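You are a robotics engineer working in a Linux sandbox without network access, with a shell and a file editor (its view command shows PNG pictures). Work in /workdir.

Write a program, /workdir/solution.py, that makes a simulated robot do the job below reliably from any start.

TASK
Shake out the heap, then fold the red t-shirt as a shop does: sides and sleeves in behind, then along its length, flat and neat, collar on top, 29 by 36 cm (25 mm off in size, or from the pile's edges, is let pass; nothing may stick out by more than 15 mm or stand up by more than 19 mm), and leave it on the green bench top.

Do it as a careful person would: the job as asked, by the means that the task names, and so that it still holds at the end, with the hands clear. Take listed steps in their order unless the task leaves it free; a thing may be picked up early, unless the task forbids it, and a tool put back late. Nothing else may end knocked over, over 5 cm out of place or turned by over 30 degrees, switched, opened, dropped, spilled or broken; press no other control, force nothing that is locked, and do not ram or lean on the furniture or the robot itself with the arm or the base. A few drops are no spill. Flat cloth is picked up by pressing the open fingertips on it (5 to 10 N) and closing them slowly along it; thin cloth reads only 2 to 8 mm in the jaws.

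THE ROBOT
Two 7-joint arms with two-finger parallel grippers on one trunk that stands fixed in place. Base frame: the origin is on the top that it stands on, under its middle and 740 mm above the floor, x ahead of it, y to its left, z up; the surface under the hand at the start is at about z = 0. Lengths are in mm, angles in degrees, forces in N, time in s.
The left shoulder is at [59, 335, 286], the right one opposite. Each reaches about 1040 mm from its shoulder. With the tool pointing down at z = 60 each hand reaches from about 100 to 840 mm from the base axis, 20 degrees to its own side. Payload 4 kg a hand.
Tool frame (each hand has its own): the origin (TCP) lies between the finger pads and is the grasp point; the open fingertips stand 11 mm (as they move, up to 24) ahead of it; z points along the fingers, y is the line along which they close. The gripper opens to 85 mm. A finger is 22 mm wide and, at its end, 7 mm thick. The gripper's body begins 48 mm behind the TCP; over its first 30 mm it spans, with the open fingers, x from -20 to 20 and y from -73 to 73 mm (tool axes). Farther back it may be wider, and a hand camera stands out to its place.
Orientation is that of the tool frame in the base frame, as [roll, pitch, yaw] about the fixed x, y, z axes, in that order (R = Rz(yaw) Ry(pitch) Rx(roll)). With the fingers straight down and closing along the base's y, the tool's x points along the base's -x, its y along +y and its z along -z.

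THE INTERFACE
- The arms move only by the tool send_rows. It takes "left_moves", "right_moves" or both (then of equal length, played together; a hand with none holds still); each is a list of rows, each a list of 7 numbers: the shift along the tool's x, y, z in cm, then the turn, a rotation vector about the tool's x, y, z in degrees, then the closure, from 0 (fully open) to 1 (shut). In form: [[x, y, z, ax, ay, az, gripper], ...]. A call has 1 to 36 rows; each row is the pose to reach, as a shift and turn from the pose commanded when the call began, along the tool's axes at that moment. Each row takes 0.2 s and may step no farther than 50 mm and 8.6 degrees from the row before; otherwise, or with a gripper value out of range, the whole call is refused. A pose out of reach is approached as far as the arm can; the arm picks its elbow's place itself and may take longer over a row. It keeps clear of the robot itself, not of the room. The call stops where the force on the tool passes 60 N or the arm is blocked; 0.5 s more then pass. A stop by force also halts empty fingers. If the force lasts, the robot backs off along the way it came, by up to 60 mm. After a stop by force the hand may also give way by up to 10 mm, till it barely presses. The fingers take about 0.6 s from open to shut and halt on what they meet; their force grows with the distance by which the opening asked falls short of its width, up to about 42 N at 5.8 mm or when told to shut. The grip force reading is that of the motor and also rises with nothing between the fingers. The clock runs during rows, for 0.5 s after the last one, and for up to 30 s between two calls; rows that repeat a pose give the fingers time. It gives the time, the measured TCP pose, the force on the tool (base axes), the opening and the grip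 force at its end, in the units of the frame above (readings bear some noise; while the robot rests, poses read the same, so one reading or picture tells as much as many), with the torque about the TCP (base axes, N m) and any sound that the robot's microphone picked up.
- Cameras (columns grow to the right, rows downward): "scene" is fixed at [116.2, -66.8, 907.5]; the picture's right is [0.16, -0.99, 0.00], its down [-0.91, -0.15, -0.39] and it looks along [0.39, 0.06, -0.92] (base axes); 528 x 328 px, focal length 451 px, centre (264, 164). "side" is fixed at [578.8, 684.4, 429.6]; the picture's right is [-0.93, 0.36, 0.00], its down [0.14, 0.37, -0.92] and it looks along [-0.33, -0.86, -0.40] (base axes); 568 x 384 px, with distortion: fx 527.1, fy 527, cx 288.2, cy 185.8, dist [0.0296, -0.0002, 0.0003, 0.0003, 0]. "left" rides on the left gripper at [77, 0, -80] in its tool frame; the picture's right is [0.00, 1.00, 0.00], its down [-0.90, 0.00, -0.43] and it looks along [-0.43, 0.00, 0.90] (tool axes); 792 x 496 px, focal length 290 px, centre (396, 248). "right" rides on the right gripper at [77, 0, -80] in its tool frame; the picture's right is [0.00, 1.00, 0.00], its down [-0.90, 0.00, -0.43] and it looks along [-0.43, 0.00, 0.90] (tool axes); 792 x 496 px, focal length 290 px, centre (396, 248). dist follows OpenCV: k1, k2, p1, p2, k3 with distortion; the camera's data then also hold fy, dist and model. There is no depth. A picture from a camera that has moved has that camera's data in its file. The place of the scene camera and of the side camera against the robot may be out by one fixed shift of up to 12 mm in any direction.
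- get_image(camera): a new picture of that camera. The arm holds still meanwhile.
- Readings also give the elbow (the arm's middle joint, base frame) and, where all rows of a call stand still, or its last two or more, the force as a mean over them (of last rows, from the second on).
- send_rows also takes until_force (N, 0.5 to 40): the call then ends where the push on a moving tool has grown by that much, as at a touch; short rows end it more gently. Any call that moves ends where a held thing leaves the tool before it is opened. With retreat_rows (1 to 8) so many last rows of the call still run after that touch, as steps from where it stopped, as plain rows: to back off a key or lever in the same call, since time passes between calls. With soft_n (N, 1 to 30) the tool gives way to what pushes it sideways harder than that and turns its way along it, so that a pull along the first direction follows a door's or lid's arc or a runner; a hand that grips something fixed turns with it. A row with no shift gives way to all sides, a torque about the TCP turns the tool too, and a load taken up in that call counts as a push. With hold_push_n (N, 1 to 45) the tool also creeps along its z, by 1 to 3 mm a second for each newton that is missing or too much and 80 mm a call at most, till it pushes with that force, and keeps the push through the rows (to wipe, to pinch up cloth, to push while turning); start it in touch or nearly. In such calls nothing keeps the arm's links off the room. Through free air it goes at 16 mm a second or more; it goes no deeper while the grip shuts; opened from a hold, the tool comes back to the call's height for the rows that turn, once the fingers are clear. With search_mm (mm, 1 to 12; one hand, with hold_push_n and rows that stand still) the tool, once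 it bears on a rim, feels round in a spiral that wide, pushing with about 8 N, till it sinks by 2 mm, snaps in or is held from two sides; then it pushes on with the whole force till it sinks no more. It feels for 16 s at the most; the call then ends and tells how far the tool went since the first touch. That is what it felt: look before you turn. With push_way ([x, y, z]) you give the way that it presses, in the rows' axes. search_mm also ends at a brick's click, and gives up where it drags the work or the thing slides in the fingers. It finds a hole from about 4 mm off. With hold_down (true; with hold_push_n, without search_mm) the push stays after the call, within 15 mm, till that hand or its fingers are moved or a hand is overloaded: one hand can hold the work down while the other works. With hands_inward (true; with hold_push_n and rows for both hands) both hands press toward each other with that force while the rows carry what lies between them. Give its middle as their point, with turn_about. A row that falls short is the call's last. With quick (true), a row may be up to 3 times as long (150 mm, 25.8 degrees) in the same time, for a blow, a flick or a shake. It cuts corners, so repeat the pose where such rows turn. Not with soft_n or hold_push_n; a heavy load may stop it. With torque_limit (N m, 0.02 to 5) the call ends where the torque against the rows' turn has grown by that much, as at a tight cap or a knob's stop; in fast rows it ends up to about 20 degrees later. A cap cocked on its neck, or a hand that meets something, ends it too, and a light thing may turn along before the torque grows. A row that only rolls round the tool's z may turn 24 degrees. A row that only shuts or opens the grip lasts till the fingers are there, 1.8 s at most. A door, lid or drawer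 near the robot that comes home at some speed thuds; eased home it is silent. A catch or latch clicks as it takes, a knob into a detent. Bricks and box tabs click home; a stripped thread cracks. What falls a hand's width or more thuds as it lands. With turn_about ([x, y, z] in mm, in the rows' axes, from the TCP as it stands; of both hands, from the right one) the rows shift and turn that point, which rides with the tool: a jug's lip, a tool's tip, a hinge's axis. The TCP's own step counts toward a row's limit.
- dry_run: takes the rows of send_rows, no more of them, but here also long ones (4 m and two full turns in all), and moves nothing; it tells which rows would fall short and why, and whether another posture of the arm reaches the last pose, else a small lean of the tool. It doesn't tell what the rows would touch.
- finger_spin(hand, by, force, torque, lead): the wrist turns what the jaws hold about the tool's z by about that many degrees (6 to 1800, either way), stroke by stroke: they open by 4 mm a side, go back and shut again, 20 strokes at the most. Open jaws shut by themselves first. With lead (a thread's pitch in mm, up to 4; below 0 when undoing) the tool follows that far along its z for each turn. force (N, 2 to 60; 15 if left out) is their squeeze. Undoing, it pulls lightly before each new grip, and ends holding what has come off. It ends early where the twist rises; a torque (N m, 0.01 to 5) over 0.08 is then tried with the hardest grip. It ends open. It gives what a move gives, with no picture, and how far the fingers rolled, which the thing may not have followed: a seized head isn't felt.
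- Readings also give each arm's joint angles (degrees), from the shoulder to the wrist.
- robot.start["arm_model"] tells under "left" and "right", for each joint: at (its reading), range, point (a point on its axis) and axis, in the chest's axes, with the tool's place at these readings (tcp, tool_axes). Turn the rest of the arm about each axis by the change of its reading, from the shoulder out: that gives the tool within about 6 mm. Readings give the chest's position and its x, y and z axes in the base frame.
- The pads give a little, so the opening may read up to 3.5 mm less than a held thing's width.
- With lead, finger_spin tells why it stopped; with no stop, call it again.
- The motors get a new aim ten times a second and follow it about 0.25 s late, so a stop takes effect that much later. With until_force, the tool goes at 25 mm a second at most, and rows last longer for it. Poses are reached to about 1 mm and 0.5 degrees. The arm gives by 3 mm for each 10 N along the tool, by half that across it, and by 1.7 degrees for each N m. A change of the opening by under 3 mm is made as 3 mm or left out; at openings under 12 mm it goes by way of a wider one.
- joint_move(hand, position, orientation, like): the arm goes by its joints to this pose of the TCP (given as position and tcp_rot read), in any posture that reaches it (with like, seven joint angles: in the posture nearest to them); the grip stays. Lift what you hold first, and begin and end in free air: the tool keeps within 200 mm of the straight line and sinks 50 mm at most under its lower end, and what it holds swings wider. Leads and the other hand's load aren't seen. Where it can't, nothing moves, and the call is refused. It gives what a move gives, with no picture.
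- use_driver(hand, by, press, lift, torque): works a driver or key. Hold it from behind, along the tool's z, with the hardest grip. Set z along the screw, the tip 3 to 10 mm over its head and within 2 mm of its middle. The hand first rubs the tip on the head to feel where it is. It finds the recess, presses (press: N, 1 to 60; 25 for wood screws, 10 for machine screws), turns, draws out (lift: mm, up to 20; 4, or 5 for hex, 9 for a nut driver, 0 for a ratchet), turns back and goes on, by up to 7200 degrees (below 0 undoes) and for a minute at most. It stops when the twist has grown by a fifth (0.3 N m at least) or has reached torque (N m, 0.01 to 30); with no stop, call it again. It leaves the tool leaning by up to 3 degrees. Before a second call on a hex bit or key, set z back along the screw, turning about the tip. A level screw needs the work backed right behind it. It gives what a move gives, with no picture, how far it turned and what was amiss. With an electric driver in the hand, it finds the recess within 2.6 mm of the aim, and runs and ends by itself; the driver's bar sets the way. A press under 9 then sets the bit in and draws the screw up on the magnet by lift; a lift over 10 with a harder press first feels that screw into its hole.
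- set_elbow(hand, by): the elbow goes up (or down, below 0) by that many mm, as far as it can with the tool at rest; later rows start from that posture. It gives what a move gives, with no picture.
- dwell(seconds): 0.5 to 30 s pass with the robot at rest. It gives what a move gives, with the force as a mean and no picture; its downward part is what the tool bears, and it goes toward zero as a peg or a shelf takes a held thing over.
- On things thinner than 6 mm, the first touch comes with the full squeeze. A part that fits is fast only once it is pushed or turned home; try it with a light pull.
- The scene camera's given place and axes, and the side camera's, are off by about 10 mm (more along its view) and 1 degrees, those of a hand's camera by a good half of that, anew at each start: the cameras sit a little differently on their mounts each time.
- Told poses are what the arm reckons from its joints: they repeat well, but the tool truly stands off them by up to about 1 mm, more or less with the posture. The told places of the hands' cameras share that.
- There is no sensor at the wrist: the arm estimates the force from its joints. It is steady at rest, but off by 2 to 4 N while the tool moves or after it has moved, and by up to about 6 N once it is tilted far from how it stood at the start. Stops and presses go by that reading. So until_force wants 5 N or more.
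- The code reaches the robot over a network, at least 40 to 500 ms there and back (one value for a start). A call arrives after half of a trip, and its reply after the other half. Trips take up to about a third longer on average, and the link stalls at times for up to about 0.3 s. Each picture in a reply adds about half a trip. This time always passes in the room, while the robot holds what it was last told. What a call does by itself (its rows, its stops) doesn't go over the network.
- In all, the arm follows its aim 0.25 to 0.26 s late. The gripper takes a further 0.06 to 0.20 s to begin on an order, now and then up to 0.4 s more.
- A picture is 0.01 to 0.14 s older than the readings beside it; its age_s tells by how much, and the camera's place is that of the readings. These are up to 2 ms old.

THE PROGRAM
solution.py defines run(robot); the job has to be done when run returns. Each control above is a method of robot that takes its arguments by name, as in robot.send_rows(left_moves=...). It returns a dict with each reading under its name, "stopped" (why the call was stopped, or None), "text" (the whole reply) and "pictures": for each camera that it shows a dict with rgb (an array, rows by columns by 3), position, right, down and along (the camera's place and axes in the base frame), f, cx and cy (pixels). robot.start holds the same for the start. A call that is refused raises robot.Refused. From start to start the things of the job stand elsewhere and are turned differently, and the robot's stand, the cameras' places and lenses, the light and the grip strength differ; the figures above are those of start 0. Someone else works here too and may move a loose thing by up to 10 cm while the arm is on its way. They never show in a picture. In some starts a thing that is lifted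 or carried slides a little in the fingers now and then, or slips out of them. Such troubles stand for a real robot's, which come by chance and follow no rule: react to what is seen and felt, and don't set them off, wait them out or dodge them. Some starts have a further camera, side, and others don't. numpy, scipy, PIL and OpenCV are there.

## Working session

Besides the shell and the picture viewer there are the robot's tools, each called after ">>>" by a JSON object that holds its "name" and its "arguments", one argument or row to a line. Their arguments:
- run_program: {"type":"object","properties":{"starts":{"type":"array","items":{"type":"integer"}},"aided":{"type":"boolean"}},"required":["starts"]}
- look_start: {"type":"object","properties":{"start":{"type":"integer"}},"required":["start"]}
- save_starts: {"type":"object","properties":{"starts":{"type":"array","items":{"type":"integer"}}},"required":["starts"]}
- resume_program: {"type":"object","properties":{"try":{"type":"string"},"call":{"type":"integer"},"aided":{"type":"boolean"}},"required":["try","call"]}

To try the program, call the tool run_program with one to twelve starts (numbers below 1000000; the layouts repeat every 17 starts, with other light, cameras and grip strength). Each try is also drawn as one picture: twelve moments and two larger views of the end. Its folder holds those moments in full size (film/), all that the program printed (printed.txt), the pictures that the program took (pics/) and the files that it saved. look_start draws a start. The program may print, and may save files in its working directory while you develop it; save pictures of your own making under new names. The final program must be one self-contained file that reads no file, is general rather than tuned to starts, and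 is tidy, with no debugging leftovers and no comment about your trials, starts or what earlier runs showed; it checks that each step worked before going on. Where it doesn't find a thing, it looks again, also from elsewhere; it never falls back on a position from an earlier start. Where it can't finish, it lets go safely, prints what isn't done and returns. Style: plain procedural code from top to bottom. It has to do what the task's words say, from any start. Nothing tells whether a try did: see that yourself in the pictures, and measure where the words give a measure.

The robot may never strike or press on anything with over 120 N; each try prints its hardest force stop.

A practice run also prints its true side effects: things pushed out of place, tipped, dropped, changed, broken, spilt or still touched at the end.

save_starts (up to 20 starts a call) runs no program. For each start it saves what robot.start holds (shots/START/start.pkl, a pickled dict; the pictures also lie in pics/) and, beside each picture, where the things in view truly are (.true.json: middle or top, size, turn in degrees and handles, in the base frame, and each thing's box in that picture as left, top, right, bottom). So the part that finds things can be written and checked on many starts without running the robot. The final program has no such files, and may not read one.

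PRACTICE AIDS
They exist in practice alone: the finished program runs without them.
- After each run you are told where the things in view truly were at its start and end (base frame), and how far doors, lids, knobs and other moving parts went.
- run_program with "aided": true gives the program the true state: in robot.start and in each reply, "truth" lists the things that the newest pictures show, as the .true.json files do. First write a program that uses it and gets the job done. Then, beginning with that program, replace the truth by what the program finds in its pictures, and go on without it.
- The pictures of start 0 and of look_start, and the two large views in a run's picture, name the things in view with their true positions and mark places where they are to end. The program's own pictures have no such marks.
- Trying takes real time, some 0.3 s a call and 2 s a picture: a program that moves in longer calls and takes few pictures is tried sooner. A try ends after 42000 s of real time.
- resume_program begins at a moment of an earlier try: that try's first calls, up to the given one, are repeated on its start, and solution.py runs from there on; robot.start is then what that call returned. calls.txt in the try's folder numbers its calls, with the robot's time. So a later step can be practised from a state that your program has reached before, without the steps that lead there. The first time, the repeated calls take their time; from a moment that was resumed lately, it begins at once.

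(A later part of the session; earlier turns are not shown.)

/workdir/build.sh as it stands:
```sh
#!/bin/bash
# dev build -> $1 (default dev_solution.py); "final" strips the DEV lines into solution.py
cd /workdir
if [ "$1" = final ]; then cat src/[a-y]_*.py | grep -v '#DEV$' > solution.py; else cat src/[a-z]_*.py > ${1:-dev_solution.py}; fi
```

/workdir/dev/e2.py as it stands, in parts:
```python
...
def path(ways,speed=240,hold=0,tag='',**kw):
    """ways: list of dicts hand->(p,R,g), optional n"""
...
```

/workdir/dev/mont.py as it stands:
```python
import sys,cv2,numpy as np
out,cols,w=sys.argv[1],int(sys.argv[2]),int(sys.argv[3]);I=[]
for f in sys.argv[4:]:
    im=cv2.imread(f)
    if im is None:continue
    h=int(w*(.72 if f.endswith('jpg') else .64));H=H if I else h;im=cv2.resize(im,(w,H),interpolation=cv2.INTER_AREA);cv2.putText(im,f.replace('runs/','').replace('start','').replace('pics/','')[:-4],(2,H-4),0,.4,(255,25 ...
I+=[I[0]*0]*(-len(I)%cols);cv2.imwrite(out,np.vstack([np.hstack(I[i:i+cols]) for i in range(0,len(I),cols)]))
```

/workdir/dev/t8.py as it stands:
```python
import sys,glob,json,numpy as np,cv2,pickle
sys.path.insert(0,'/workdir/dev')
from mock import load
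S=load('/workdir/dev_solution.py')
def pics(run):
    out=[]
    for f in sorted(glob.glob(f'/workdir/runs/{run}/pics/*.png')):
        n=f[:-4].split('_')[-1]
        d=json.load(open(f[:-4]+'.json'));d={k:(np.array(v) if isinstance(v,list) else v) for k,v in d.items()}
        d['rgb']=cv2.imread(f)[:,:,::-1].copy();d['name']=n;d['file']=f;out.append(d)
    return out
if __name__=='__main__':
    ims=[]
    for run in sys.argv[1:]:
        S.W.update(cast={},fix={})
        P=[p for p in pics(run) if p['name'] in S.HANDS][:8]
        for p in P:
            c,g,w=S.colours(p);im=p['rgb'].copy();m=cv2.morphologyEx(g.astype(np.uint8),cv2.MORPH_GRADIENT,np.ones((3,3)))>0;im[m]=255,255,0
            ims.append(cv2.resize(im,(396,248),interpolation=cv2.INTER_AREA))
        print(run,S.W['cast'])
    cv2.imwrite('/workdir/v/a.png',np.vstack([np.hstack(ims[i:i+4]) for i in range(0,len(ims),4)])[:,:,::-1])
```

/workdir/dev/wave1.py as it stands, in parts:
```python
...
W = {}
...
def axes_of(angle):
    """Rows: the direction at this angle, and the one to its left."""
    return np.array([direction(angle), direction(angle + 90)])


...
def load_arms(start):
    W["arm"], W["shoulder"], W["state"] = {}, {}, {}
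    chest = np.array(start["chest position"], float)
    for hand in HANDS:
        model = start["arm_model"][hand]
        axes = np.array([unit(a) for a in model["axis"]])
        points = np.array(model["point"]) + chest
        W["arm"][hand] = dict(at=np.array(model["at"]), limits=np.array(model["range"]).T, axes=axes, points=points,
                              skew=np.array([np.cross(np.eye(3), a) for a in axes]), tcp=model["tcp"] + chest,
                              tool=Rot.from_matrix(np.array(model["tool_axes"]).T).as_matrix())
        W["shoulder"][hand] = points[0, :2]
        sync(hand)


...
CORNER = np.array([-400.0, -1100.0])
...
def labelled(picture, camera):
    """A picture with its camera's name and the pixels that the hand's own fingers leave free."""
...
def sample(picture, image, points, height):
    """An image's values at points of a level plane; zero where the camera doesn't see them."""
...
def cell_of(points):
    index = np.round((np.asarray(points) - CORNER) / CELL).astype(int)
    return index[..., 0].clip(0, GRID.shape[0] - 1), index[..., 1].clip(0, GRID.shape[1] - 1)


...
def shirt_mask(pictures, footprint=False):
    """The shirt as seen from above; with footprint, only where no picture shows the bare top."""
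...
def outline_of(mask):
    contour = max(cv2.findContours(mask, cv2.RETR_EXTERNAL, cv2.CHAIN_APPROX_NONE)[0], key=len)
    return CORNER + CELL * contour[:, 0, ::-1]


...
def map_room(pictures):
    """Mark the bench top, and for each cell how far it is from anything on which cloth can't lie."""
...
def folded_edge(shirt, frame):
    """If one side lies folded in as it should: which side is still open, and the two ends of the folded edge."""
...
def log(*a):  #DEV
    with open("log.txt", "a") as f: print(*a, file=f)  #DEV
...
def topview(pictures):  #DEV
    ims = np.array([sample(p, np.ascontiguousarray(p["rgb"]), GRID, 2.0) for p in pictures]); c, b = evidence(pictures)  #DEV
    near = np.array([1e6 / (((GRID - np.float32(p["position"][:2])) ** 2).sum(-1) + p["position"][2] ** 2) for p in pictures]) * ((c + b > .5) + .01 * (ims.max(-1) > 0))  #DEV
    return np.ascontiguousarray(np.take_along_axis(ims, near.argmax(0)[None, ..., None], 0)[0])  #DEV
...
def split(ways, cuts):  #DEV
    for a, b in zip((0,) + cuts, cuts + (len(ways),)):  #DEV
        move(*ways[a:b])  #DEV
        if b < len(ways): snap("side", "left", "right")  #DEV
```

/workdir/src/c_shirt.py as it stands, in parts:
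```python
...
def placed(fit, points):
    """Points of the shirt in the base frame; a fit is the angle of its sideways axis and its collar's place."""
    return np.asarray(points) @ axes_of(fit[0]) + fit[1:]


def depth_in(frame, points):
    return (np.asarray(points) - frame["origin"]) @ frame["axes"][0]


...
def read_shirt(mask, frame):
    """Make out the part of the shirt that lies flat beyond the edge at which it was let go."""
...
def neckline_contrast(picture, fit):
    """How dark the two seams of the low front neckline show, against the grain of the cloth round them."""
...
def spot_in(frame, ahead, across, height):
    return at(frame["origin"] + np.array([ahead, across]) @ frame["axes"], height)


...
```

```bash
cd /workdir; for s in 0 2 5 9 11 16; do echo "#### $s"; grep -E '^(frame|shift|joint_move|=====|TROUBLE|chord|fit|edge|side|strip|pile|neck|risk [0-9][0-9]|choose.*risk [1-9][0-9])' runs/009_start$s/log.txt | cut -c1-130; done
```

```text
#### 0
frame 1 {'cost': 25, 'origin': [194, -160], 'angle': 5, 'depth': 480}
frame -1 {'cost': 31, 'origin': [226, 80], 'angle': 0, 'depth': 470}
===== heap 17.5
chord 517 True
chord 509 True
===== spread 126.1
fit [139, 502, 97] matched 1255 of 1255 edge 1422
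neck [np.float32(0.23), np.float32(0.36)]
side 1 1.0 0.0 turn -162
side -1 1.0 0.0 turn 37
===== hung 175.4
fit [276, -114, -230] matched 770 of 1180 edge 1542
edge [2254, -3329] bow 546 share 0.65
neck [np.float32(1.77), np.float32(0.42)]
side 1 0.0 1.0 turn 69
side -1 0.0 0.44 turn -68
choose 0 of 4 risk 176 rows 69 left short 156 row 12 at [562, -236, 171, 2, 50, 16, 6] q [55, 67, 47, 2, -49, 117, -52]; left join
#### 2
frame 1 {'cost': 26, 'origin': [194, -160], 'angle': 5, 'depth': 480}
frame -1 {'cost': 31, 'origin': [226, 80], 'angle': 0, 'depth': 470}
===== heap 17.2
choose 1 of 2 risk 18 rows 15 right short 13 row 11 at [457, 300, 110, -37, 42, -6, 5] q [57, 77, -16, 2, 15, 98, -95]; right join
TROUBLE the shirt has moved
===== heap 61.7
TROUBLE the fingers caught no cloth
===== heap 87.5
TROUBLE the fingers caught no cloth
#### 5
frame 1 {'cost': 30, 'origin': [218, -100], 'angle': 0, 'depth': 480}
frame -1 {'cost': 28, 'origin': [218, 104], 'angle': 0, 'depth': 480}
===== heap 18.4
chord 487 True
chord 435 True
===== spread 113.2
fit [165, 177, 352] matched 455 of 725 edge 966
chord 588 True
===== spread 187.5
fit [50, 562, -131] matched 1245 of 1250 edge 1392
neck [0, np.float32(0.29)]
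side 1 1.0 0.0 turn -43
side -1 0.98 0.0 turn 151
choose 2 of 4 risk 46 rows 80 left short 46 row 31 at [216, 438, 74, 133, 42, 10, -10] q [-110, 7, -79, 145, 21, 30, -120]; left j
#### 9
frame 1 {'cost': 24, 'origin': [178, -160], 'angle': 0, 'depth': 520}
frame -1 {'cost': 30, 'origin': [138, -184], 'angle': 0, 'depth': 560}
===== heap 18.7
chord 335 False
chord 494 False
===== spread 113.8
fit [44, 483, -378] matched 1150 of 1220 edge 1290
neck [0, np.float32(1.09)]
side 1 1.0 0.0 turn -35
side -1 0.98 0.0 turn 167
===== hung 151.1
fit [260, -132, -68] matched 845 of 1285 edge 1638
edge [1418, -2259] bow 218 share 0.66
neck [np.float32(0.82), np.float32(1.46)]
side 1 0.0 0.44 turn 73
side -1 0.0 1.0 turn -70
===== hung 186.0
fit [264, -81, -145] matched 1050 of 1285 edge 1512
edge [2045, -3831] bow 189 share 0.82
neck [np.float32(0.11), np.float32(0.6)]
side 1 0.0 0.84 turn 86
side -1 0.0 0.86 turn -71
#### 11
frame 1 {'cost': 25, 'origin': [194, -160], 'angle': 5, 'depth': 480}
frame -1 {'cost': 31, 'origin': [226, 80], 'angle': 0, 'depth': 470}
===== heap 17.5
chord 504 True
chord 504 True
===== spread 104.4
fit [133, 518, 44] matched 1100 of 1215 edge 1362
neck [np.float32(0.31), 0]
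side 1 1.0 0.0 turn -157
side -1 1.0 0.0 turn 42
===== hung 135.9
fit [272, -117, -54] matched 600 of 1200 edge 1542
chord 505 True
chord 528 True
#### 16
frame 1 {'cost': 34, 'origin': [170, -160], 'angle': 0, 'depth': 480}
frame -1 {'cost': 43, 'origin': [146, -172], 'angle': 0, 'depth': 500}
===== heap 18.3
chord 325 True
chord 437 True
chord 410 True
chord 537 True
===== spread 175.9
fit [43, 457, -407] matched 1195 of 1195 edge 1338
neck [0, np.float32(1.41)]
side 1 1.0 0.0 turn -35
side -1 1.0 0.0 turn 164
```

```bash
cd /workdir && ls runs/009_start9/*.jpg runs/009_start0/*.jpg runs/009_start5/*.jpg runs/009_start11/*.jpg runs/009_start16/*.jpg | wc -l; python3 dev/mont.py v/a.png 4 420 runs/009_start9/s*.jpg runs/009_start0/s*.jpg runs/009_start11/s*.jpg;  python3 dev/mont.py v/b.png 4 420 runs/009_start5/s*.jpg runs/009_start16/s*.jpg runs/009_start2/s*.jpg
```

```text
30
```

View /workdir/v/a.png

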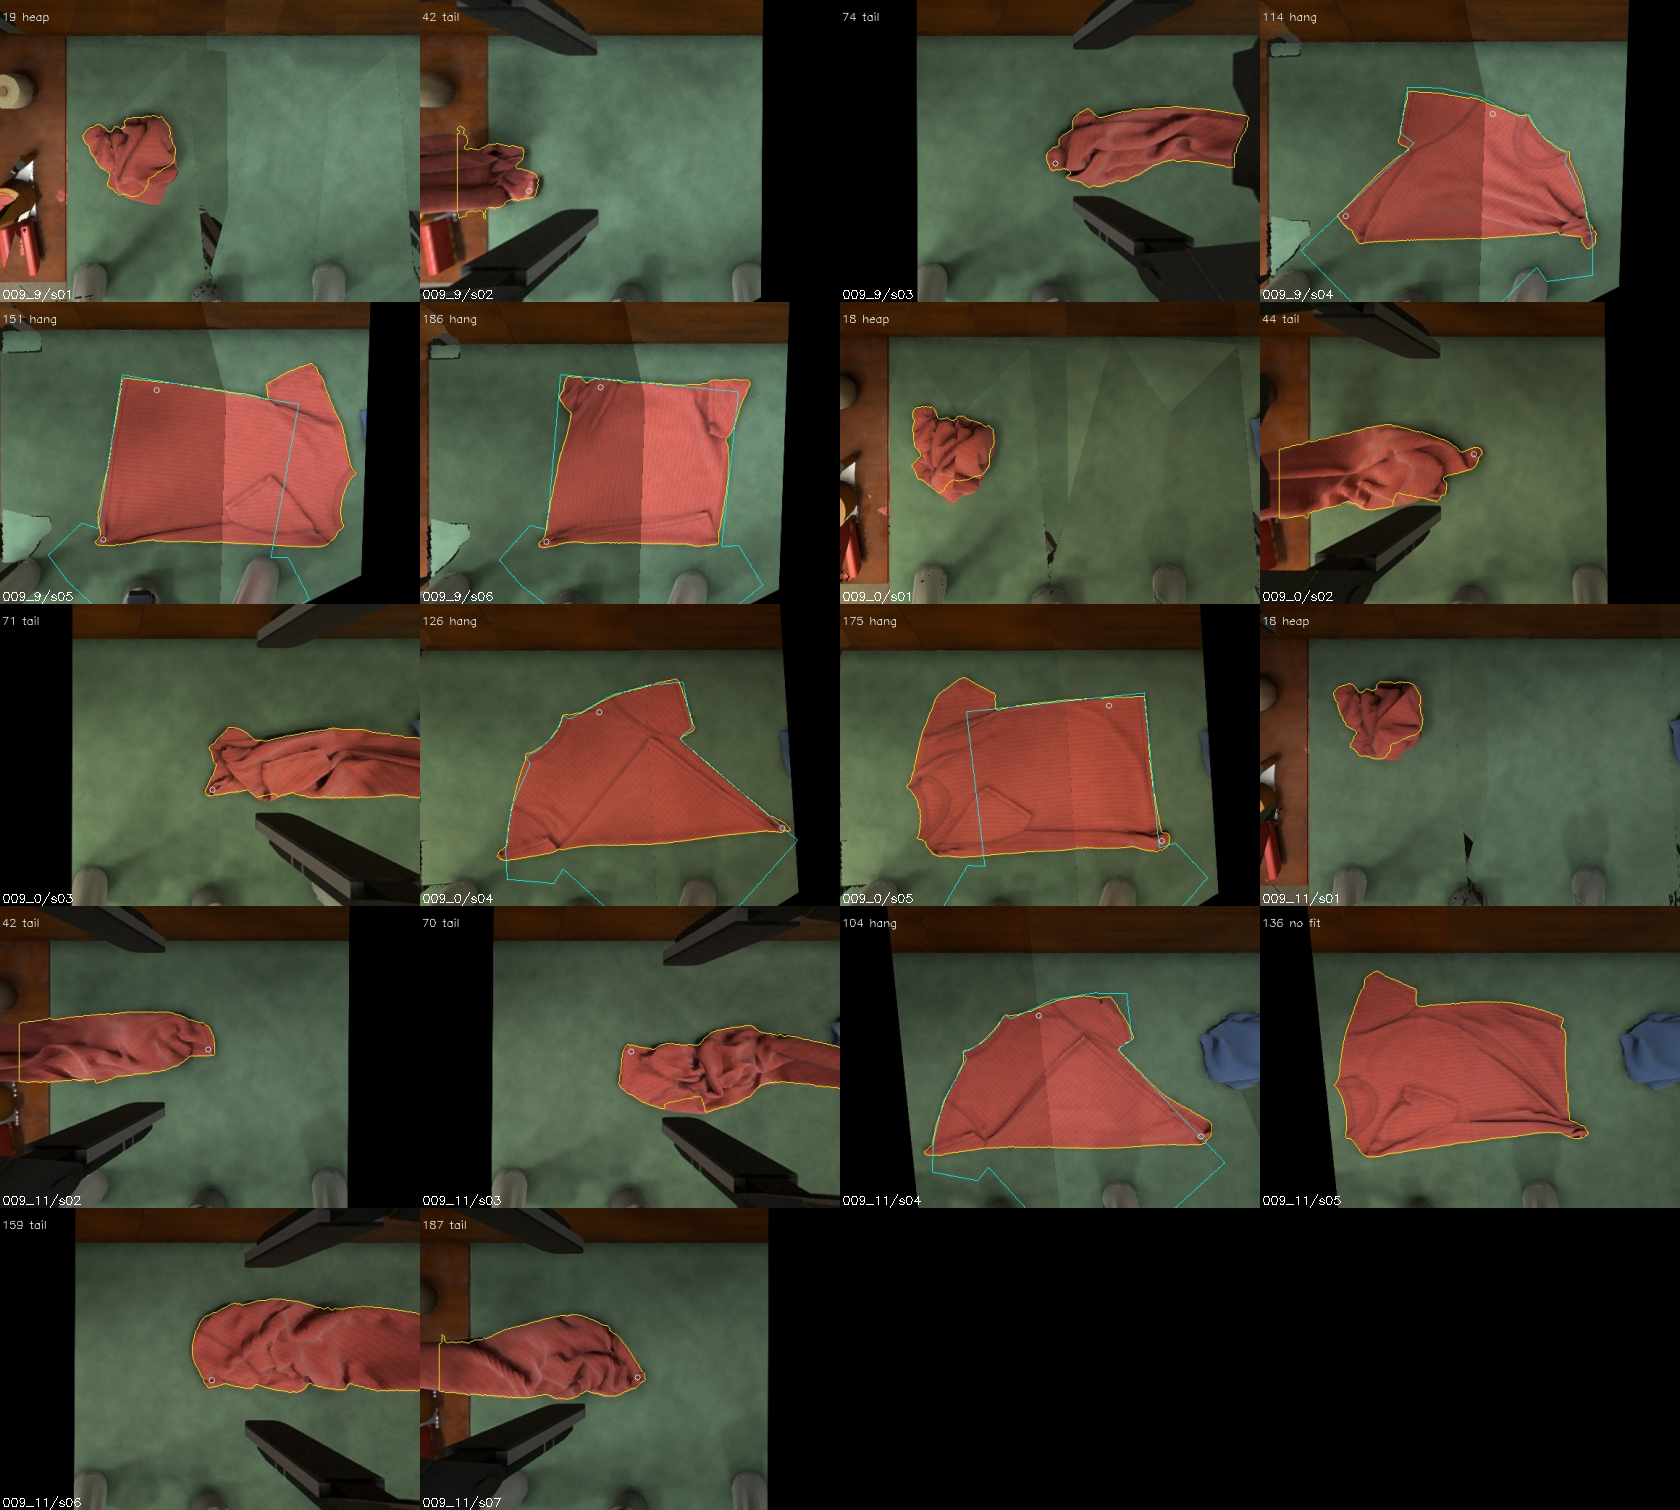

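View /workdir/v/b.png

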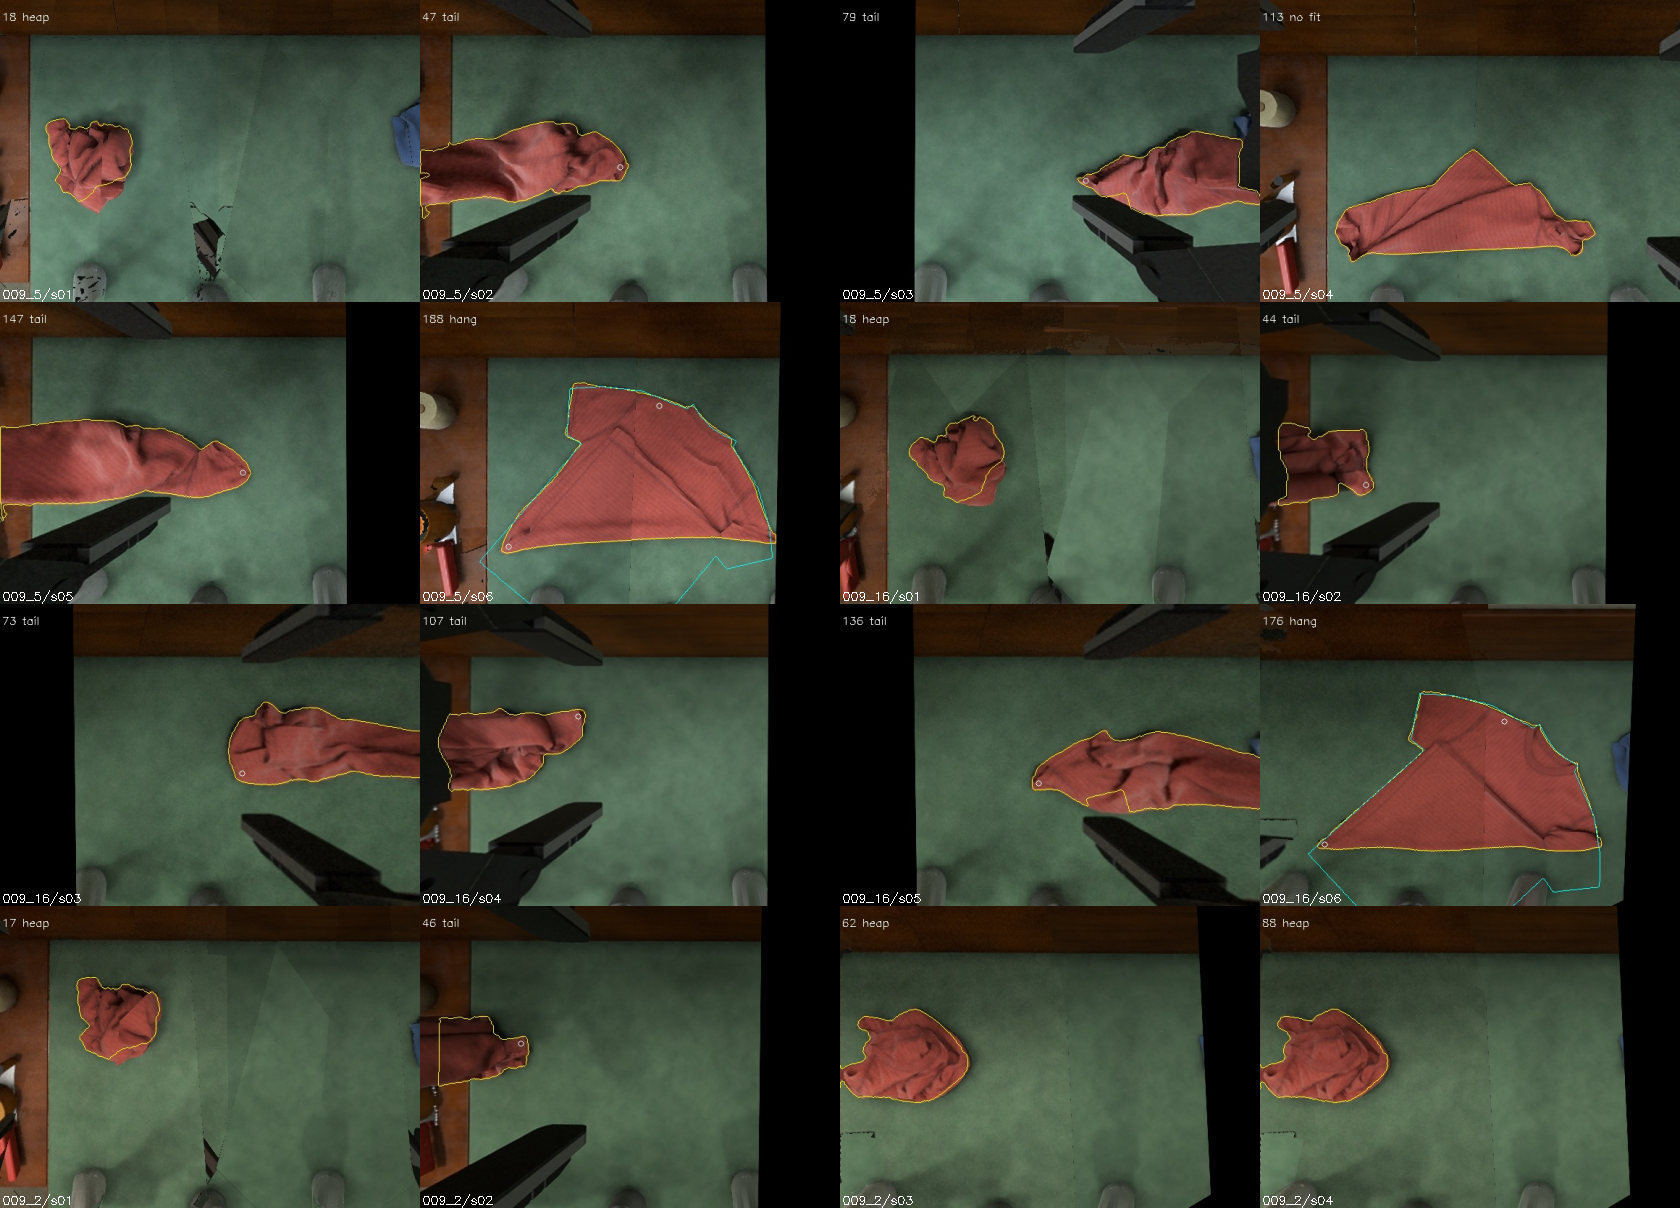

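```bash
cd /workdir && for s in 9 0 11; do ls runs/009_start$s/pics | grep png | tr '\n' ' '; echo; grep -B1 -A0 "=====" runs/009_start$s/log.txt | cut -c1-420 | grep TS; done; grep -E "^#" runs/009_start9/log.txt | cut -c1-80 | head -70
```

```text
000_left.png 000_right.png 000_scene.png 000_side.png 005_left.png 006_right.png 009_left.png 010_right.png 012_left.png 013_right.png 017_left.png 024_right.png 027_right.png 037_left.png 039_left.png 059_left.png 060_right.png 061_side.png 062_scene.png 064_right.png 065_left.png 070_side.png 071_scene.png 081_left.png 082_right.png 083_side.png 084_scene.png 086_left.png 087_right.png 092_side.png 093_scene.png 100_left.png 101_right.png 102_side.png 103_scene.png 105_left.png 106_right.png 111_side.png 112_scene.png 
    TS {'name': 'red t-shirt', 'centre': [341.0, -180.0, 9.0], 'corners': [[180.0, -501.0, 11.0], [435.0, -440.0, 2.0], [602.0, 7.0, 9.0], [186.0, 149.0, 6.0]], 'top_z': 40.0, 'own_corners': [[268.0, 196.0, 3.0], [475.0, -121.0, 2.0], [189.0, -483.0, 1.0], [601.0, -18.0, 10.0]], 'lies_open': 0.58, 'neck': [474.0, -369.0, 2.0]}
    TS {'name': 'red t-shirt', 'centre': [348.0, -255.0, 4.0], 'corners': [[151.0, 133.0, 6.0], [145.0, -514.0, 5.0], [639.0, -477.0, 3.0], [607.0, 52.0, 7.0]], 'top_z': 25.0, 'own_corners': [[158.0, 127.0, 12.0], [595.0, 53.0, 2.0], [630.0, -486.0, 6.0], [319.0, -372.0, 13.0]], 'lies_open': 0.82, 'neck': [270.0, -553.0, 2.0]}
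    TS {'name': 'red t-shirt', 'centre': [453.0, -211.0, 9.0], 'corners': [[190.0, -409.0, 14.0], [635.0, -495.0, 15.0], [651.0, 8.0, 9.0], [183.0, 87.0, 22.0]], 'top_z': 50.0, 'own_corners': [[192.0, 76.0, 26.0], [276.0, -369.0, 7.0], [640.0, -407.0, 15.0], [625.0, 12.0, 2.0]], 'lies_open': 0.62, 'neck': [497.0, -260.0, 2.0]}
000_left.png 000_right.png 000_scene.png 000_side.png 004_left.png 005_right.png 008_left.png 009_right.png 011_left.png 012_right.png 016_left.png 024_right.png 026_right.png 036_left.png 039_left.png 063_left.png 064_right.png 065_side.png 066_scene.png 068_left.png 069_right.png 074_side.png 075_scene.png 082_left.png 083_right.png 084_side.png 085_scene.png 087_right.png 088_left.png 093_side.png 094_scene.png 
    TS {'name': 'red t-shirt', 'centre': [351.0, -143.0, 5.0], 'corners': [[166.0, 217.0, 13.0], [243.0, -580.0, 16.0], [658.0, -272.0, 2.0], [455.0, 153.0, 2.0]], 'top_z': 25.0, 'own_corners': [[250.0, -578.0, 6.0], [503.0, -199.0, 14.0], [166.0, 217.0, 13.0], [657.0, -247.0, 3.0]], 'lies_open': 0.64, 'neck': [495.0, 84.0, 2.0]}
    TS {'name': 'red t-shirt', 'centre': [377.0, -75.0, 5.0], 'corners': [[177.0, 187.0, 7.0], [211.0, -464.0, 26.0], [612.0, -399.0, 15.0], [615.0, 168.0, 4.0]], 'top_z': 33.0, 'own_corners': [[222.0, -468.0, 20.0], [597.0, -398.0, 2.0], [616.0, 118.0, 1.0], [349.0, 57.0, 11.0]], 'lies_open': 0.78, 'neck': [292.0, 224.0, 2.0]}
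000_left.png 000_right.png 000_scene.png 000_side.png 004_left.png 005_right.png 008_left.png 009_right.png 011_left.png 012_right.png 016_left.png 023_right.png 026_right.png 037_left.png 039_left.png 061_left.png 062_right.png 063_side.png 064_scene.png 066_left.png 067_right.png 073_side.png 074_scene.png 081_left.png 082_right.png 083_side.png 084_scene.png 087_right.png 094_left.png 097_left.png 106_right.png 108_right.png 
    TS {'name': 'red t-shirt', 'centre': [351.0, -174.0, 5.0], 'corners': [[184.0, 206.0, 12.0], [227.0, -572.0, 5.0], [620.0, -308.0, 6.0], [469.0, 103.0, 2.0]], 'top_z': 37.0, 'own_corners': [[258.0, -568.0, 28.0], [503.0, -242.0, 17.0], [182.0, 201.0, 1.0], [615.0, -291.0, 12.0]], 'lies_open': 0.63, 'neck': [511.0, 35.0, 2.0]}
    TS {'name': 'red t-shirt', 'centre': [395.0, -85.0, 6.0], 'corners': [[229.0, 208.0, 4.0], [240.0, -458.0, 20.0], [560.0, -397.0, 5.0], [672.0, 150.0, 1.0]], 'top_z': 38.0, 'own_corners': [[247.0, -439.0, 25.0], [560.0, -397.0, 5.0], [672.0, 150.0, 1.0], [344.0, 52.0, 15.0]], 'lies_open': 0.71, 'neck': [300.0, 208.0, 2.0]}
#survey:521 rows 28 clock 6.3 dt 6.3 real -0 miss 1  
#survey:526 rows 11 clock 10.5 dt 4.2 real 14 miss 1  
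#survey:526 rows 22 clock 15.7 dt 5.2 real 14 miss 1  
#survey:526 rows 11 clock 18.7 dt 3.0 real 9 miss 1  
#travel:774 rows 12 clock 24.1 dt 5.4 real 15 miss 1  
#reach_for:835 rows 4 clock 25.8 dt 1.7 real 5 miss 1  
#pinch:866 rows 15 clock 30.9 dt 5.1 real 249 miss 1  
#carry:763 rows 20 clock 35.7 dt 4.8 real 166 miss 2  
#carry:763 rows 10 clock 38.2 dt 2.5 real 78 miss 3 {'quick': True} 
#carry:763 rows 17 clock 42.2 dt 4.0 real 130 miss 2  
#reach_for:835 rows 19 clock 47.4 dt 5.2 real 177 miss 1  
#pinch:866 rows 13 clock 57.2 dt 9.8 real 362 miss 1  
#shake_out:990 rows 11 clock 60.1 dt 2.9 real 102 miss 1  
#shake_out:991 rows 3 clock 61.3 dt 1.2 real 35 miss 1  
#carry:763 rows 25 clock 67.1 dt 5.8 real 136 miss 1  
#carry:763 rows 10 clock 69.7 dt 2.6 real 55 miss 1 {'quick': True} 
#carry:763 rows 17 clock 74.4 dt 4.7 real 114 miss 1  
#reach_for:835 rows 18 clock 79.3 dt 4.9 real 123 miss 1  
#pinch:866 rows 13 clock 89.3 dt 10.0 real 264 miss 1  
#carry:763 rows 15 clock 93.7 dt 4.4 real 117 miss 1  
#carry:763 rows 1 clock 94.5 dt 0.8 real 18 miss 2  
#carry:763 rows 1 clock 95.2 dt 0.7 real 18 miss 2  
#carry:763 rows 1 clock 96.0 dt 0.8 real 19 miss 2  
#carry:763 rows 1 clock 96.8 dt 0.8 real 19 miss 1  
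#carry:763 rows 1 clock 97.5 dt 0.7 real 20 miss 2  
#carry:763 rows 1 clock 98.3 dt 0.8 real 19 miss 1  
#carry:763 rows 1 clock 99.1 dt 0.8 real 19 miss 2  
#carry:763 rows 1 clock 99.8 dt 0.7 real 19 miss 1  
#carry:763 rows 10 clock 103.2 dt 3.4 real 76 miss 1 {'quick': True} 
#shake_out:987 rows 31 clock 110.1 dt 6.9 real 167 miss 2  
#travel:774 rows 11 clock 113.0 dt 2.9 real 7 miss 2  
#reach_for:835 rows 9 clock 117.2 dt 4.2 real 16 miss 2  
#pinch:866 rows 13 clock 127.2 dt 10.0 real 238 miss 2  
#carry:763 rows 16 clock 131.1 dt 3.9 real 108 miss 1  
#carry:763 rows 10 clock 133.6 dt 2.5 real 57 miss 1 {'quick': True} 
#carry:763 rows 1 clock 134.6 dt 1.0 real 23 miss 1  
#carry:763 rows 1 clock 135.5 dt 0.9 real 22 miss 1  
#carry:763 rows 1 clock 137.0 dt 1.5 real 36 miss 1  
#carry:763 rows 1 clock 137.8 dt 0.8 real 19 miss 2  
#carry:763 rows 1 clock 138.7 dt 0.9 real 21 miss 2  
#hang_by_side:1042 rows 31 clock 146.3 dt 7.6 real 178 miss 2  
#travel:774 rows 11 clock 149.8 dt 3.5 real 10 miss 1  
#reach_for:835 rows 11 clock 155.8 dt 6.0 real 20 miss 2  
#pinch:866 rows 13 clock 165.8 dt 10.0 real 257 miss 2  
#carry:763 rows 17 clock 169.8 dt 4.0 real 104 miss 1  
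#carry:763 rows 10 clock 172.4 dt 2.6 real 59 miss 1 {'quick': True} 
#carry:763 rows 1 clock 173.4 dt 1.0 real 24 miss 1  
#carry:763 rows 1 clock 174.2 dt 0.8 real 20 miss 4  
#hang_by_side:1042 rows 31 clock 181.2 dt 7.0 real 184 miss 2  
#travel:774 rows 11 clock 184.8 dt 3.6 real 9 miss 2  
#reach_for:835 rows 10 clock 189.8 dt 5.0 real 20 miss 2  
#pinch:866 rows 13 clock 201.0 dt 11.2 real 326 miss 2  
#carry:763 rows 17 clock 204.9 dt 3.9 real 122 miss 2  
#carry:763 rows 10 clock 207.5 dt 2.6 real 61 miss 2 {'quick': True} 
#carry:763 rows 1 clock 208.5 dt 1.0 real 27 miss 2  
#carry:763 rows 1 clock 209.2 dt 0.7 real 19 miss 3  
#hang_by_side:1042 rows 31 clock 216.2 dt 7.0 real 198 miss 1  
```

```bash
cd /workdir && cat > dev/t10.py <<'EOF'
import sys,re; sys.path.insert(0,'/workdir/dev')
from t8 import *
import ast
def setup(run):
    L=open(f'/workdir/runs/{run}/log.txt').read();S.log=lambda *a:None
    x=np.array(ast.literal_eval(re.search(r'^bench (\[.*?\])',L,re.M).group(1)))
    S.W.clear();S.W.update(cast={},fix=dict(zip(S.HANDS,x[5:].reshape(2,6))),state={h:np.array([0,0,0,0,85.]) for h in S.HANDS},shoulder={'left':np.array([60,330.]),'right':np.array([60,-330.])},reply={'clock':0})
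    S.W['bench']=dict(angle=x[0],axes=S.axes_of(x[0]),front=x[1],wall=x[2],right=x[3],left=x[4])
    P={int(p['file'].split('/')[-1][:3])+(.5 if p['name']=='right' and '000_' in p['file'] else 0):S.labelled(p,p['name']) for p in pics(run) if p['name'] in S.HANDS}
    S.map_room(list(P.values())[:8]);return P,L
def hires(p,x0=100,x1=740,y0=-620,y1=300,s=1):
    X,Y=np.meshgrid(np.arange(x1,x0,-s),np.arange(y1,y0,-s),indexing='ij')
    return S.sample(p,np.ascontiguousarray(p['rgb']),np.dstack([X,Y]).astype(np.float32),2.)
if __name__=='__main__':
    ims=[]
    for a in sys.argv[1:]:
        run,*ks=a.split(':');P,L=setup(run)
        for k in ks:
            im=np.ascontiguousarray(np.uint8(np.clip(hires(P[int(k)])*1.4,0,255)))
            for x in range(100,800,100):
                cv2.putText(im,str(x),(0,740-x),0,.35,(255,255,255))
                for y in range(-600,300,100):cv2.circle(im,(300-y,740-x),1,(255,255,255));cv2.putText(im,str(y),(300-y,10),0,.35,(255,255,255))
            ims.append(im)
    ims+=[ims[0]*0]*(len(ims)%2)
    cv2.imwrite('/workdir/v/a.png',np.vstack([np.hstack(ims[i:i+2]) for i in range(0,len(ims),2)])[:,:,::-1])
EOF
python3 dev/t10.py 009_start9:81:82 009_start0:82:83
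```

```text
(no output)
```

View /workdir/v/a.png

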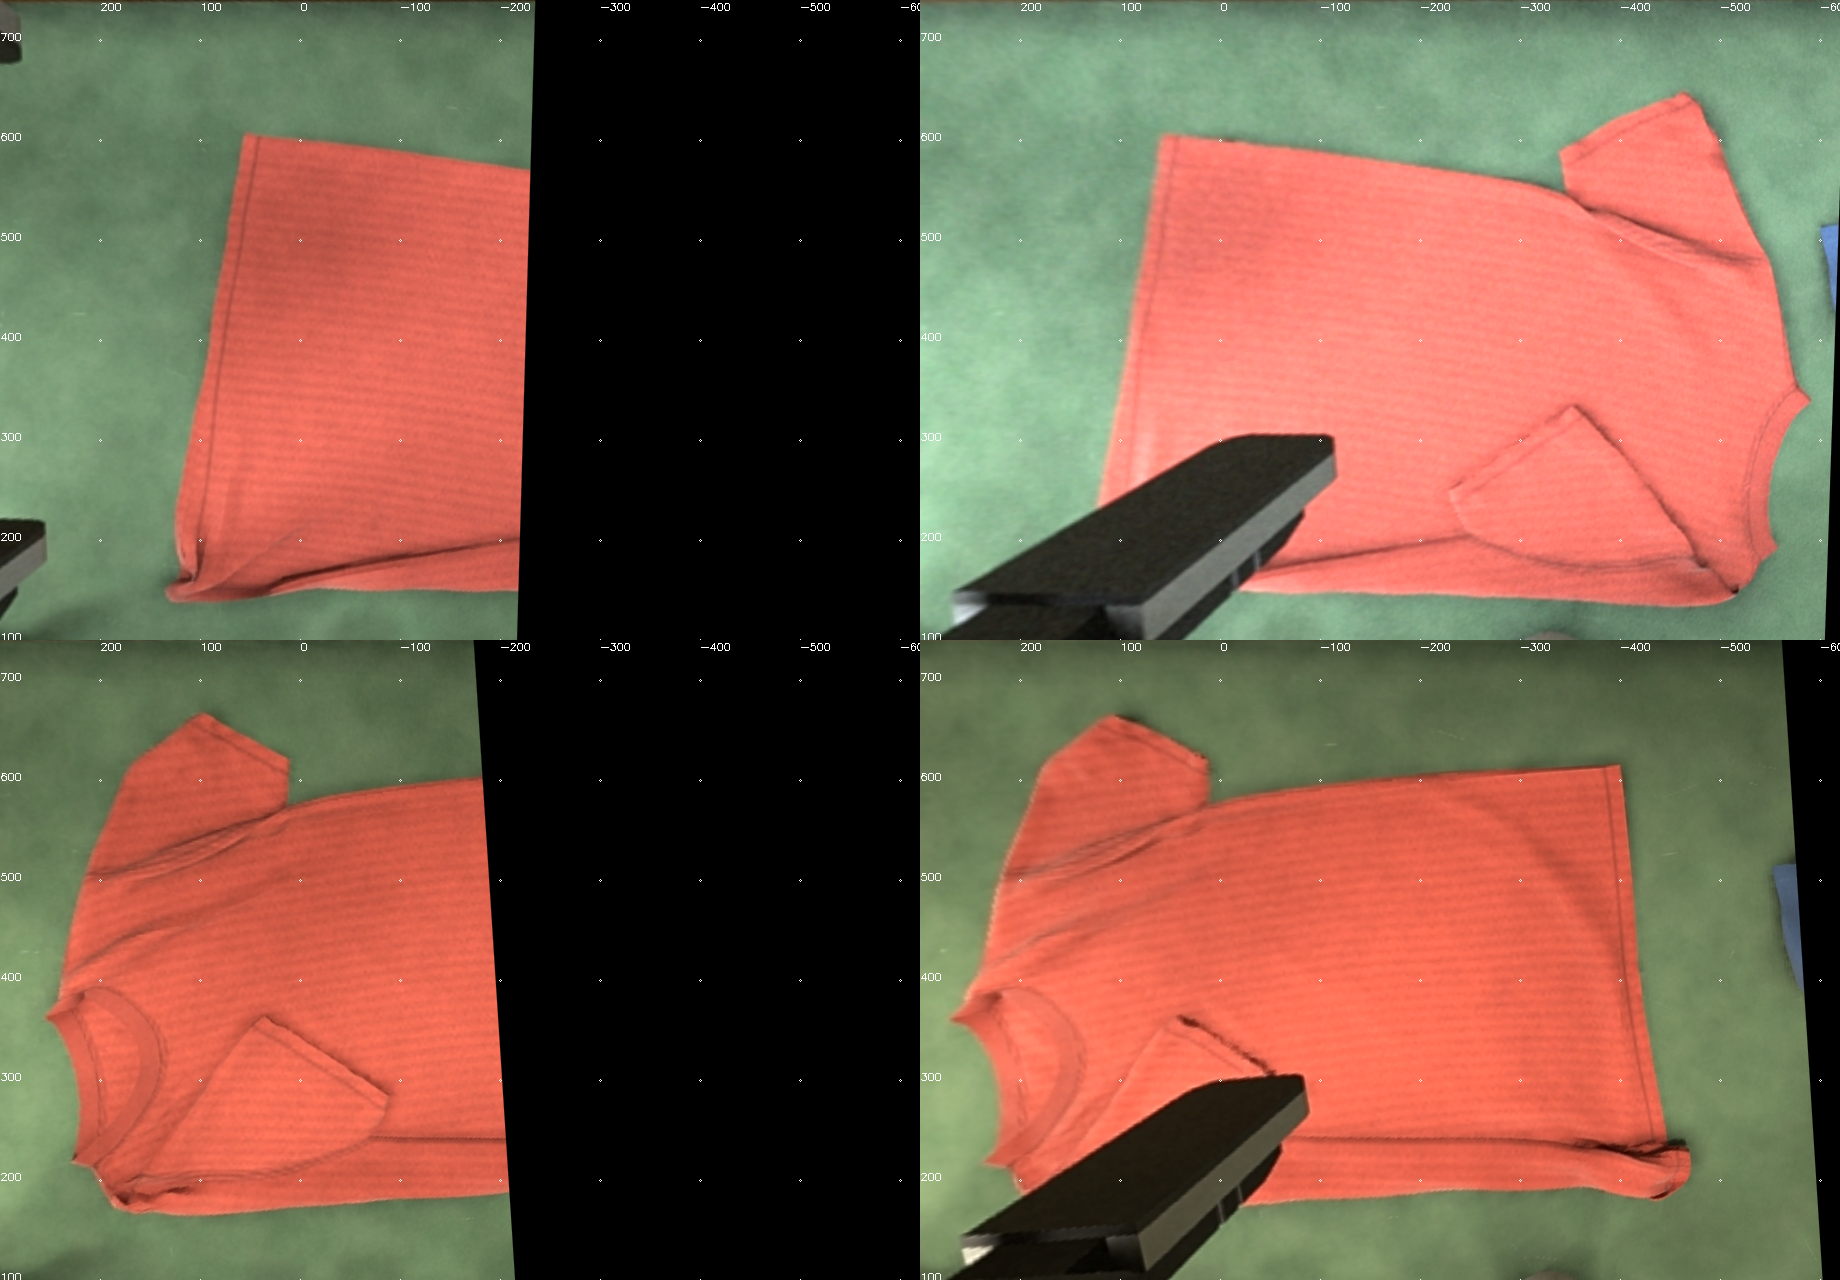

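```bash
cd /workdir && for s in 5 16; do ls runs/009_start$s/pics | grep png | tr '\n' ' '; echo; done; sed -i 's/^LENGTH, WIDTH = 715.0/LENGTH, WIDTH = 678.0/' src/c_shirt.py && ./build.sh && cat > dev/t11.py <<'EOF'
import sys; sys.path.insert(0,'/workdir/dev')
from t10 import *
def frames(L):
    F={}
    for c,d in re.findall(r'^frame (-?1) (\{.*\})',L,re.M):
        d=ast.literal_eval(d);d.update(origin=np.array(d['origin'],float),axes=S.axes_of(d['angle']),collar=int(c));F[int(c)]=d
    return F
def states(run):
    P,L=setup(run);F=frames(L);ks=sorted(P);scene=sorted(int(f.split('/')[-1][:3]) for f in glob.glob(f'/workdir/runs/{run}/pics/*_scene.png'))
    for k in scene:
        j=[a for a in ks if k-4<a<k]
        if len(j)>=2 and k>0 and P[j[-1]]['position'][2]>400 and abs(P[j[-1]]['along'][2])>.7 and j[-1]-j[-2]==1:
            pp=[P[j[-2]],P[j[-1]]];m=S.shirt_mask(pp)
            if m is None:continue
            o=S.outline_of(m);f=min(F.values(),key=lambda f:abs(np.percentile(S.depth_in(f,o),3))+abs((o.mean(0)-f['origin'])@f['axes'][1])/3)
            yield k,pp,m,f
def draw(pp,m,f,lines=(),dots=(),txt=''):
    im=S.topview(pp);px=lambda p:np.round((np.asarray(p)[...,::-1]-S.CORNER[::-1])/S.CELL).astype(np.int32)
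    for l,col in zip(lines,[(255,255,0),(0,255,255),(255,255,255)]):cv2.polylines(im,[px(l)],True,col)
    for d in dots:cv2.circle(im,tuple(px(d[:2]).tolist()),4,(255,255,255),1)
    cx,cy=S.cell_of(S.spot_in(f,230,0,0)[:2]);im=np.ascontiguousarray(im[cx-170:cx+170,cy-250:cy+250][::-1,::-1,::-1]);cv2.putText(im,txt,(2,14),0,.5,(255,255,255));return im
def sheet(ims,cols=3,out='/workdir/v/a.png'):
    ims=ims+[ims[0]*0]*(-len(ims)%cols);cv2.imwrite(out,np.vstack([np.hstack(ims[i:i+cols]) for i in range(0,len(ims),cols)]))
if __name__=='__main__':
    ims=[]
    for run in sys.argv[1:]:
        for k,pp,m,f in states(run):
            S.log=lambda *a:print(run,k,*a);sh=S.read_shirt(m,f)
            if sh:S.folded_edge(sh,f);print('   neck',[round(float(S.neckline_contrast(p,sh['fit'])),2) for p in pp])
            ims.append(draw(pp,m,f,[S.outline_of(m)]+([S.placed(sh['fit'],S.OUTLINE)] if sh else []),txt=f'{run} {k}'))
    sheet(ims)
EOF
python3 dev/t11.py 009_start{9,0,11,5,16}
```

```text
000_left.png 000_right.png 000_scene.png 000_side.png 004_left.png 005_right.png 008_left.png 009_right.png 011_left.png 012_right.png 016_left.png 024_right.png 026_right.png 036_left.png 038_left.png 055_left.png 056_right.png 057_side.png 058_scene.png 062_left.png 069_right.png 071_right.png 090_left.png 091_right.png 092_side.png 093_scene.png 095_right.png 096_left.png 101_side.png 102_scene.png 
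000_left.png 000_right.png 000_scene.png 000_side.png 004_left.png 005_right.png 008_left.png 009_right.png 011_left.png 012_right.png 016_left.png 024_right.png 027_right.png 037_left.png 040_left.png 057_right.png 059_right.png 069_left.png 071_left.png 094_left.png 095_right.png 096_side.png 097_scene.png 099_right.png 100_left.png 105_side.png 106_scene.png 
009_start9 62 fit [44, 483, -378] matched 1150 of 1220 edge 1284
009_start9 62 edge [-195, 384] bow 69 share 0.94
   neck [0.0, 1.09]
009_start9 84 fit [350, 258, -574] matched 1495 of 1495 edge 1638
009_start9 84 edge [14, -78] bow 12 share 1.0
   neck [0.0, 0.16]
009_start9 103 fit [265, -44, -153] matched 1025 of 1355 edge 1506
009_start9 103 edge [1744, -3944] bow 224 share 0.76
   neck [0.1, 0.32]
009_start0 66 fit [139, 502, 97] matched 1255 of 1255 edge 1428
009_start0 66 edge [-258, 376] bow 32 share 1.0
   neck [0.23, 0.36]
009_start0 85 fit [188, 293, 248] matched 1400 of 1445 edge 1530
009_start0 85 edge [7, -44] bow 12 share 0.97
   neck [0.98, 0.87]
009_start11 64 fit [133, 518, 44] matched 1100 of 1215 edge 1362
009_start11 64 edge [-281, 413] bow 64 share 0.91
   neck [0.32, 0.0]
009_start11 84 fit [273, -80, -54] matched 585 of 1205 edge 1542
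009_start5 58 fit [165, 178, 352] matched 450 of 720 edge 972
009_start5 93 fit [50, 562, -131] matched 1245 of 1250 edge 1392
009_start5 93 edge [-271, 391] bow 38 share 1.0
   neck [0.0, 0.28]
009_start16 97 fit [43, 457, -407] matched 1200 of 1200 edge 1338
009_start16 97 edge [-187, 357] bow 39 share 1.0
   neck [0.0, 1.4]
```

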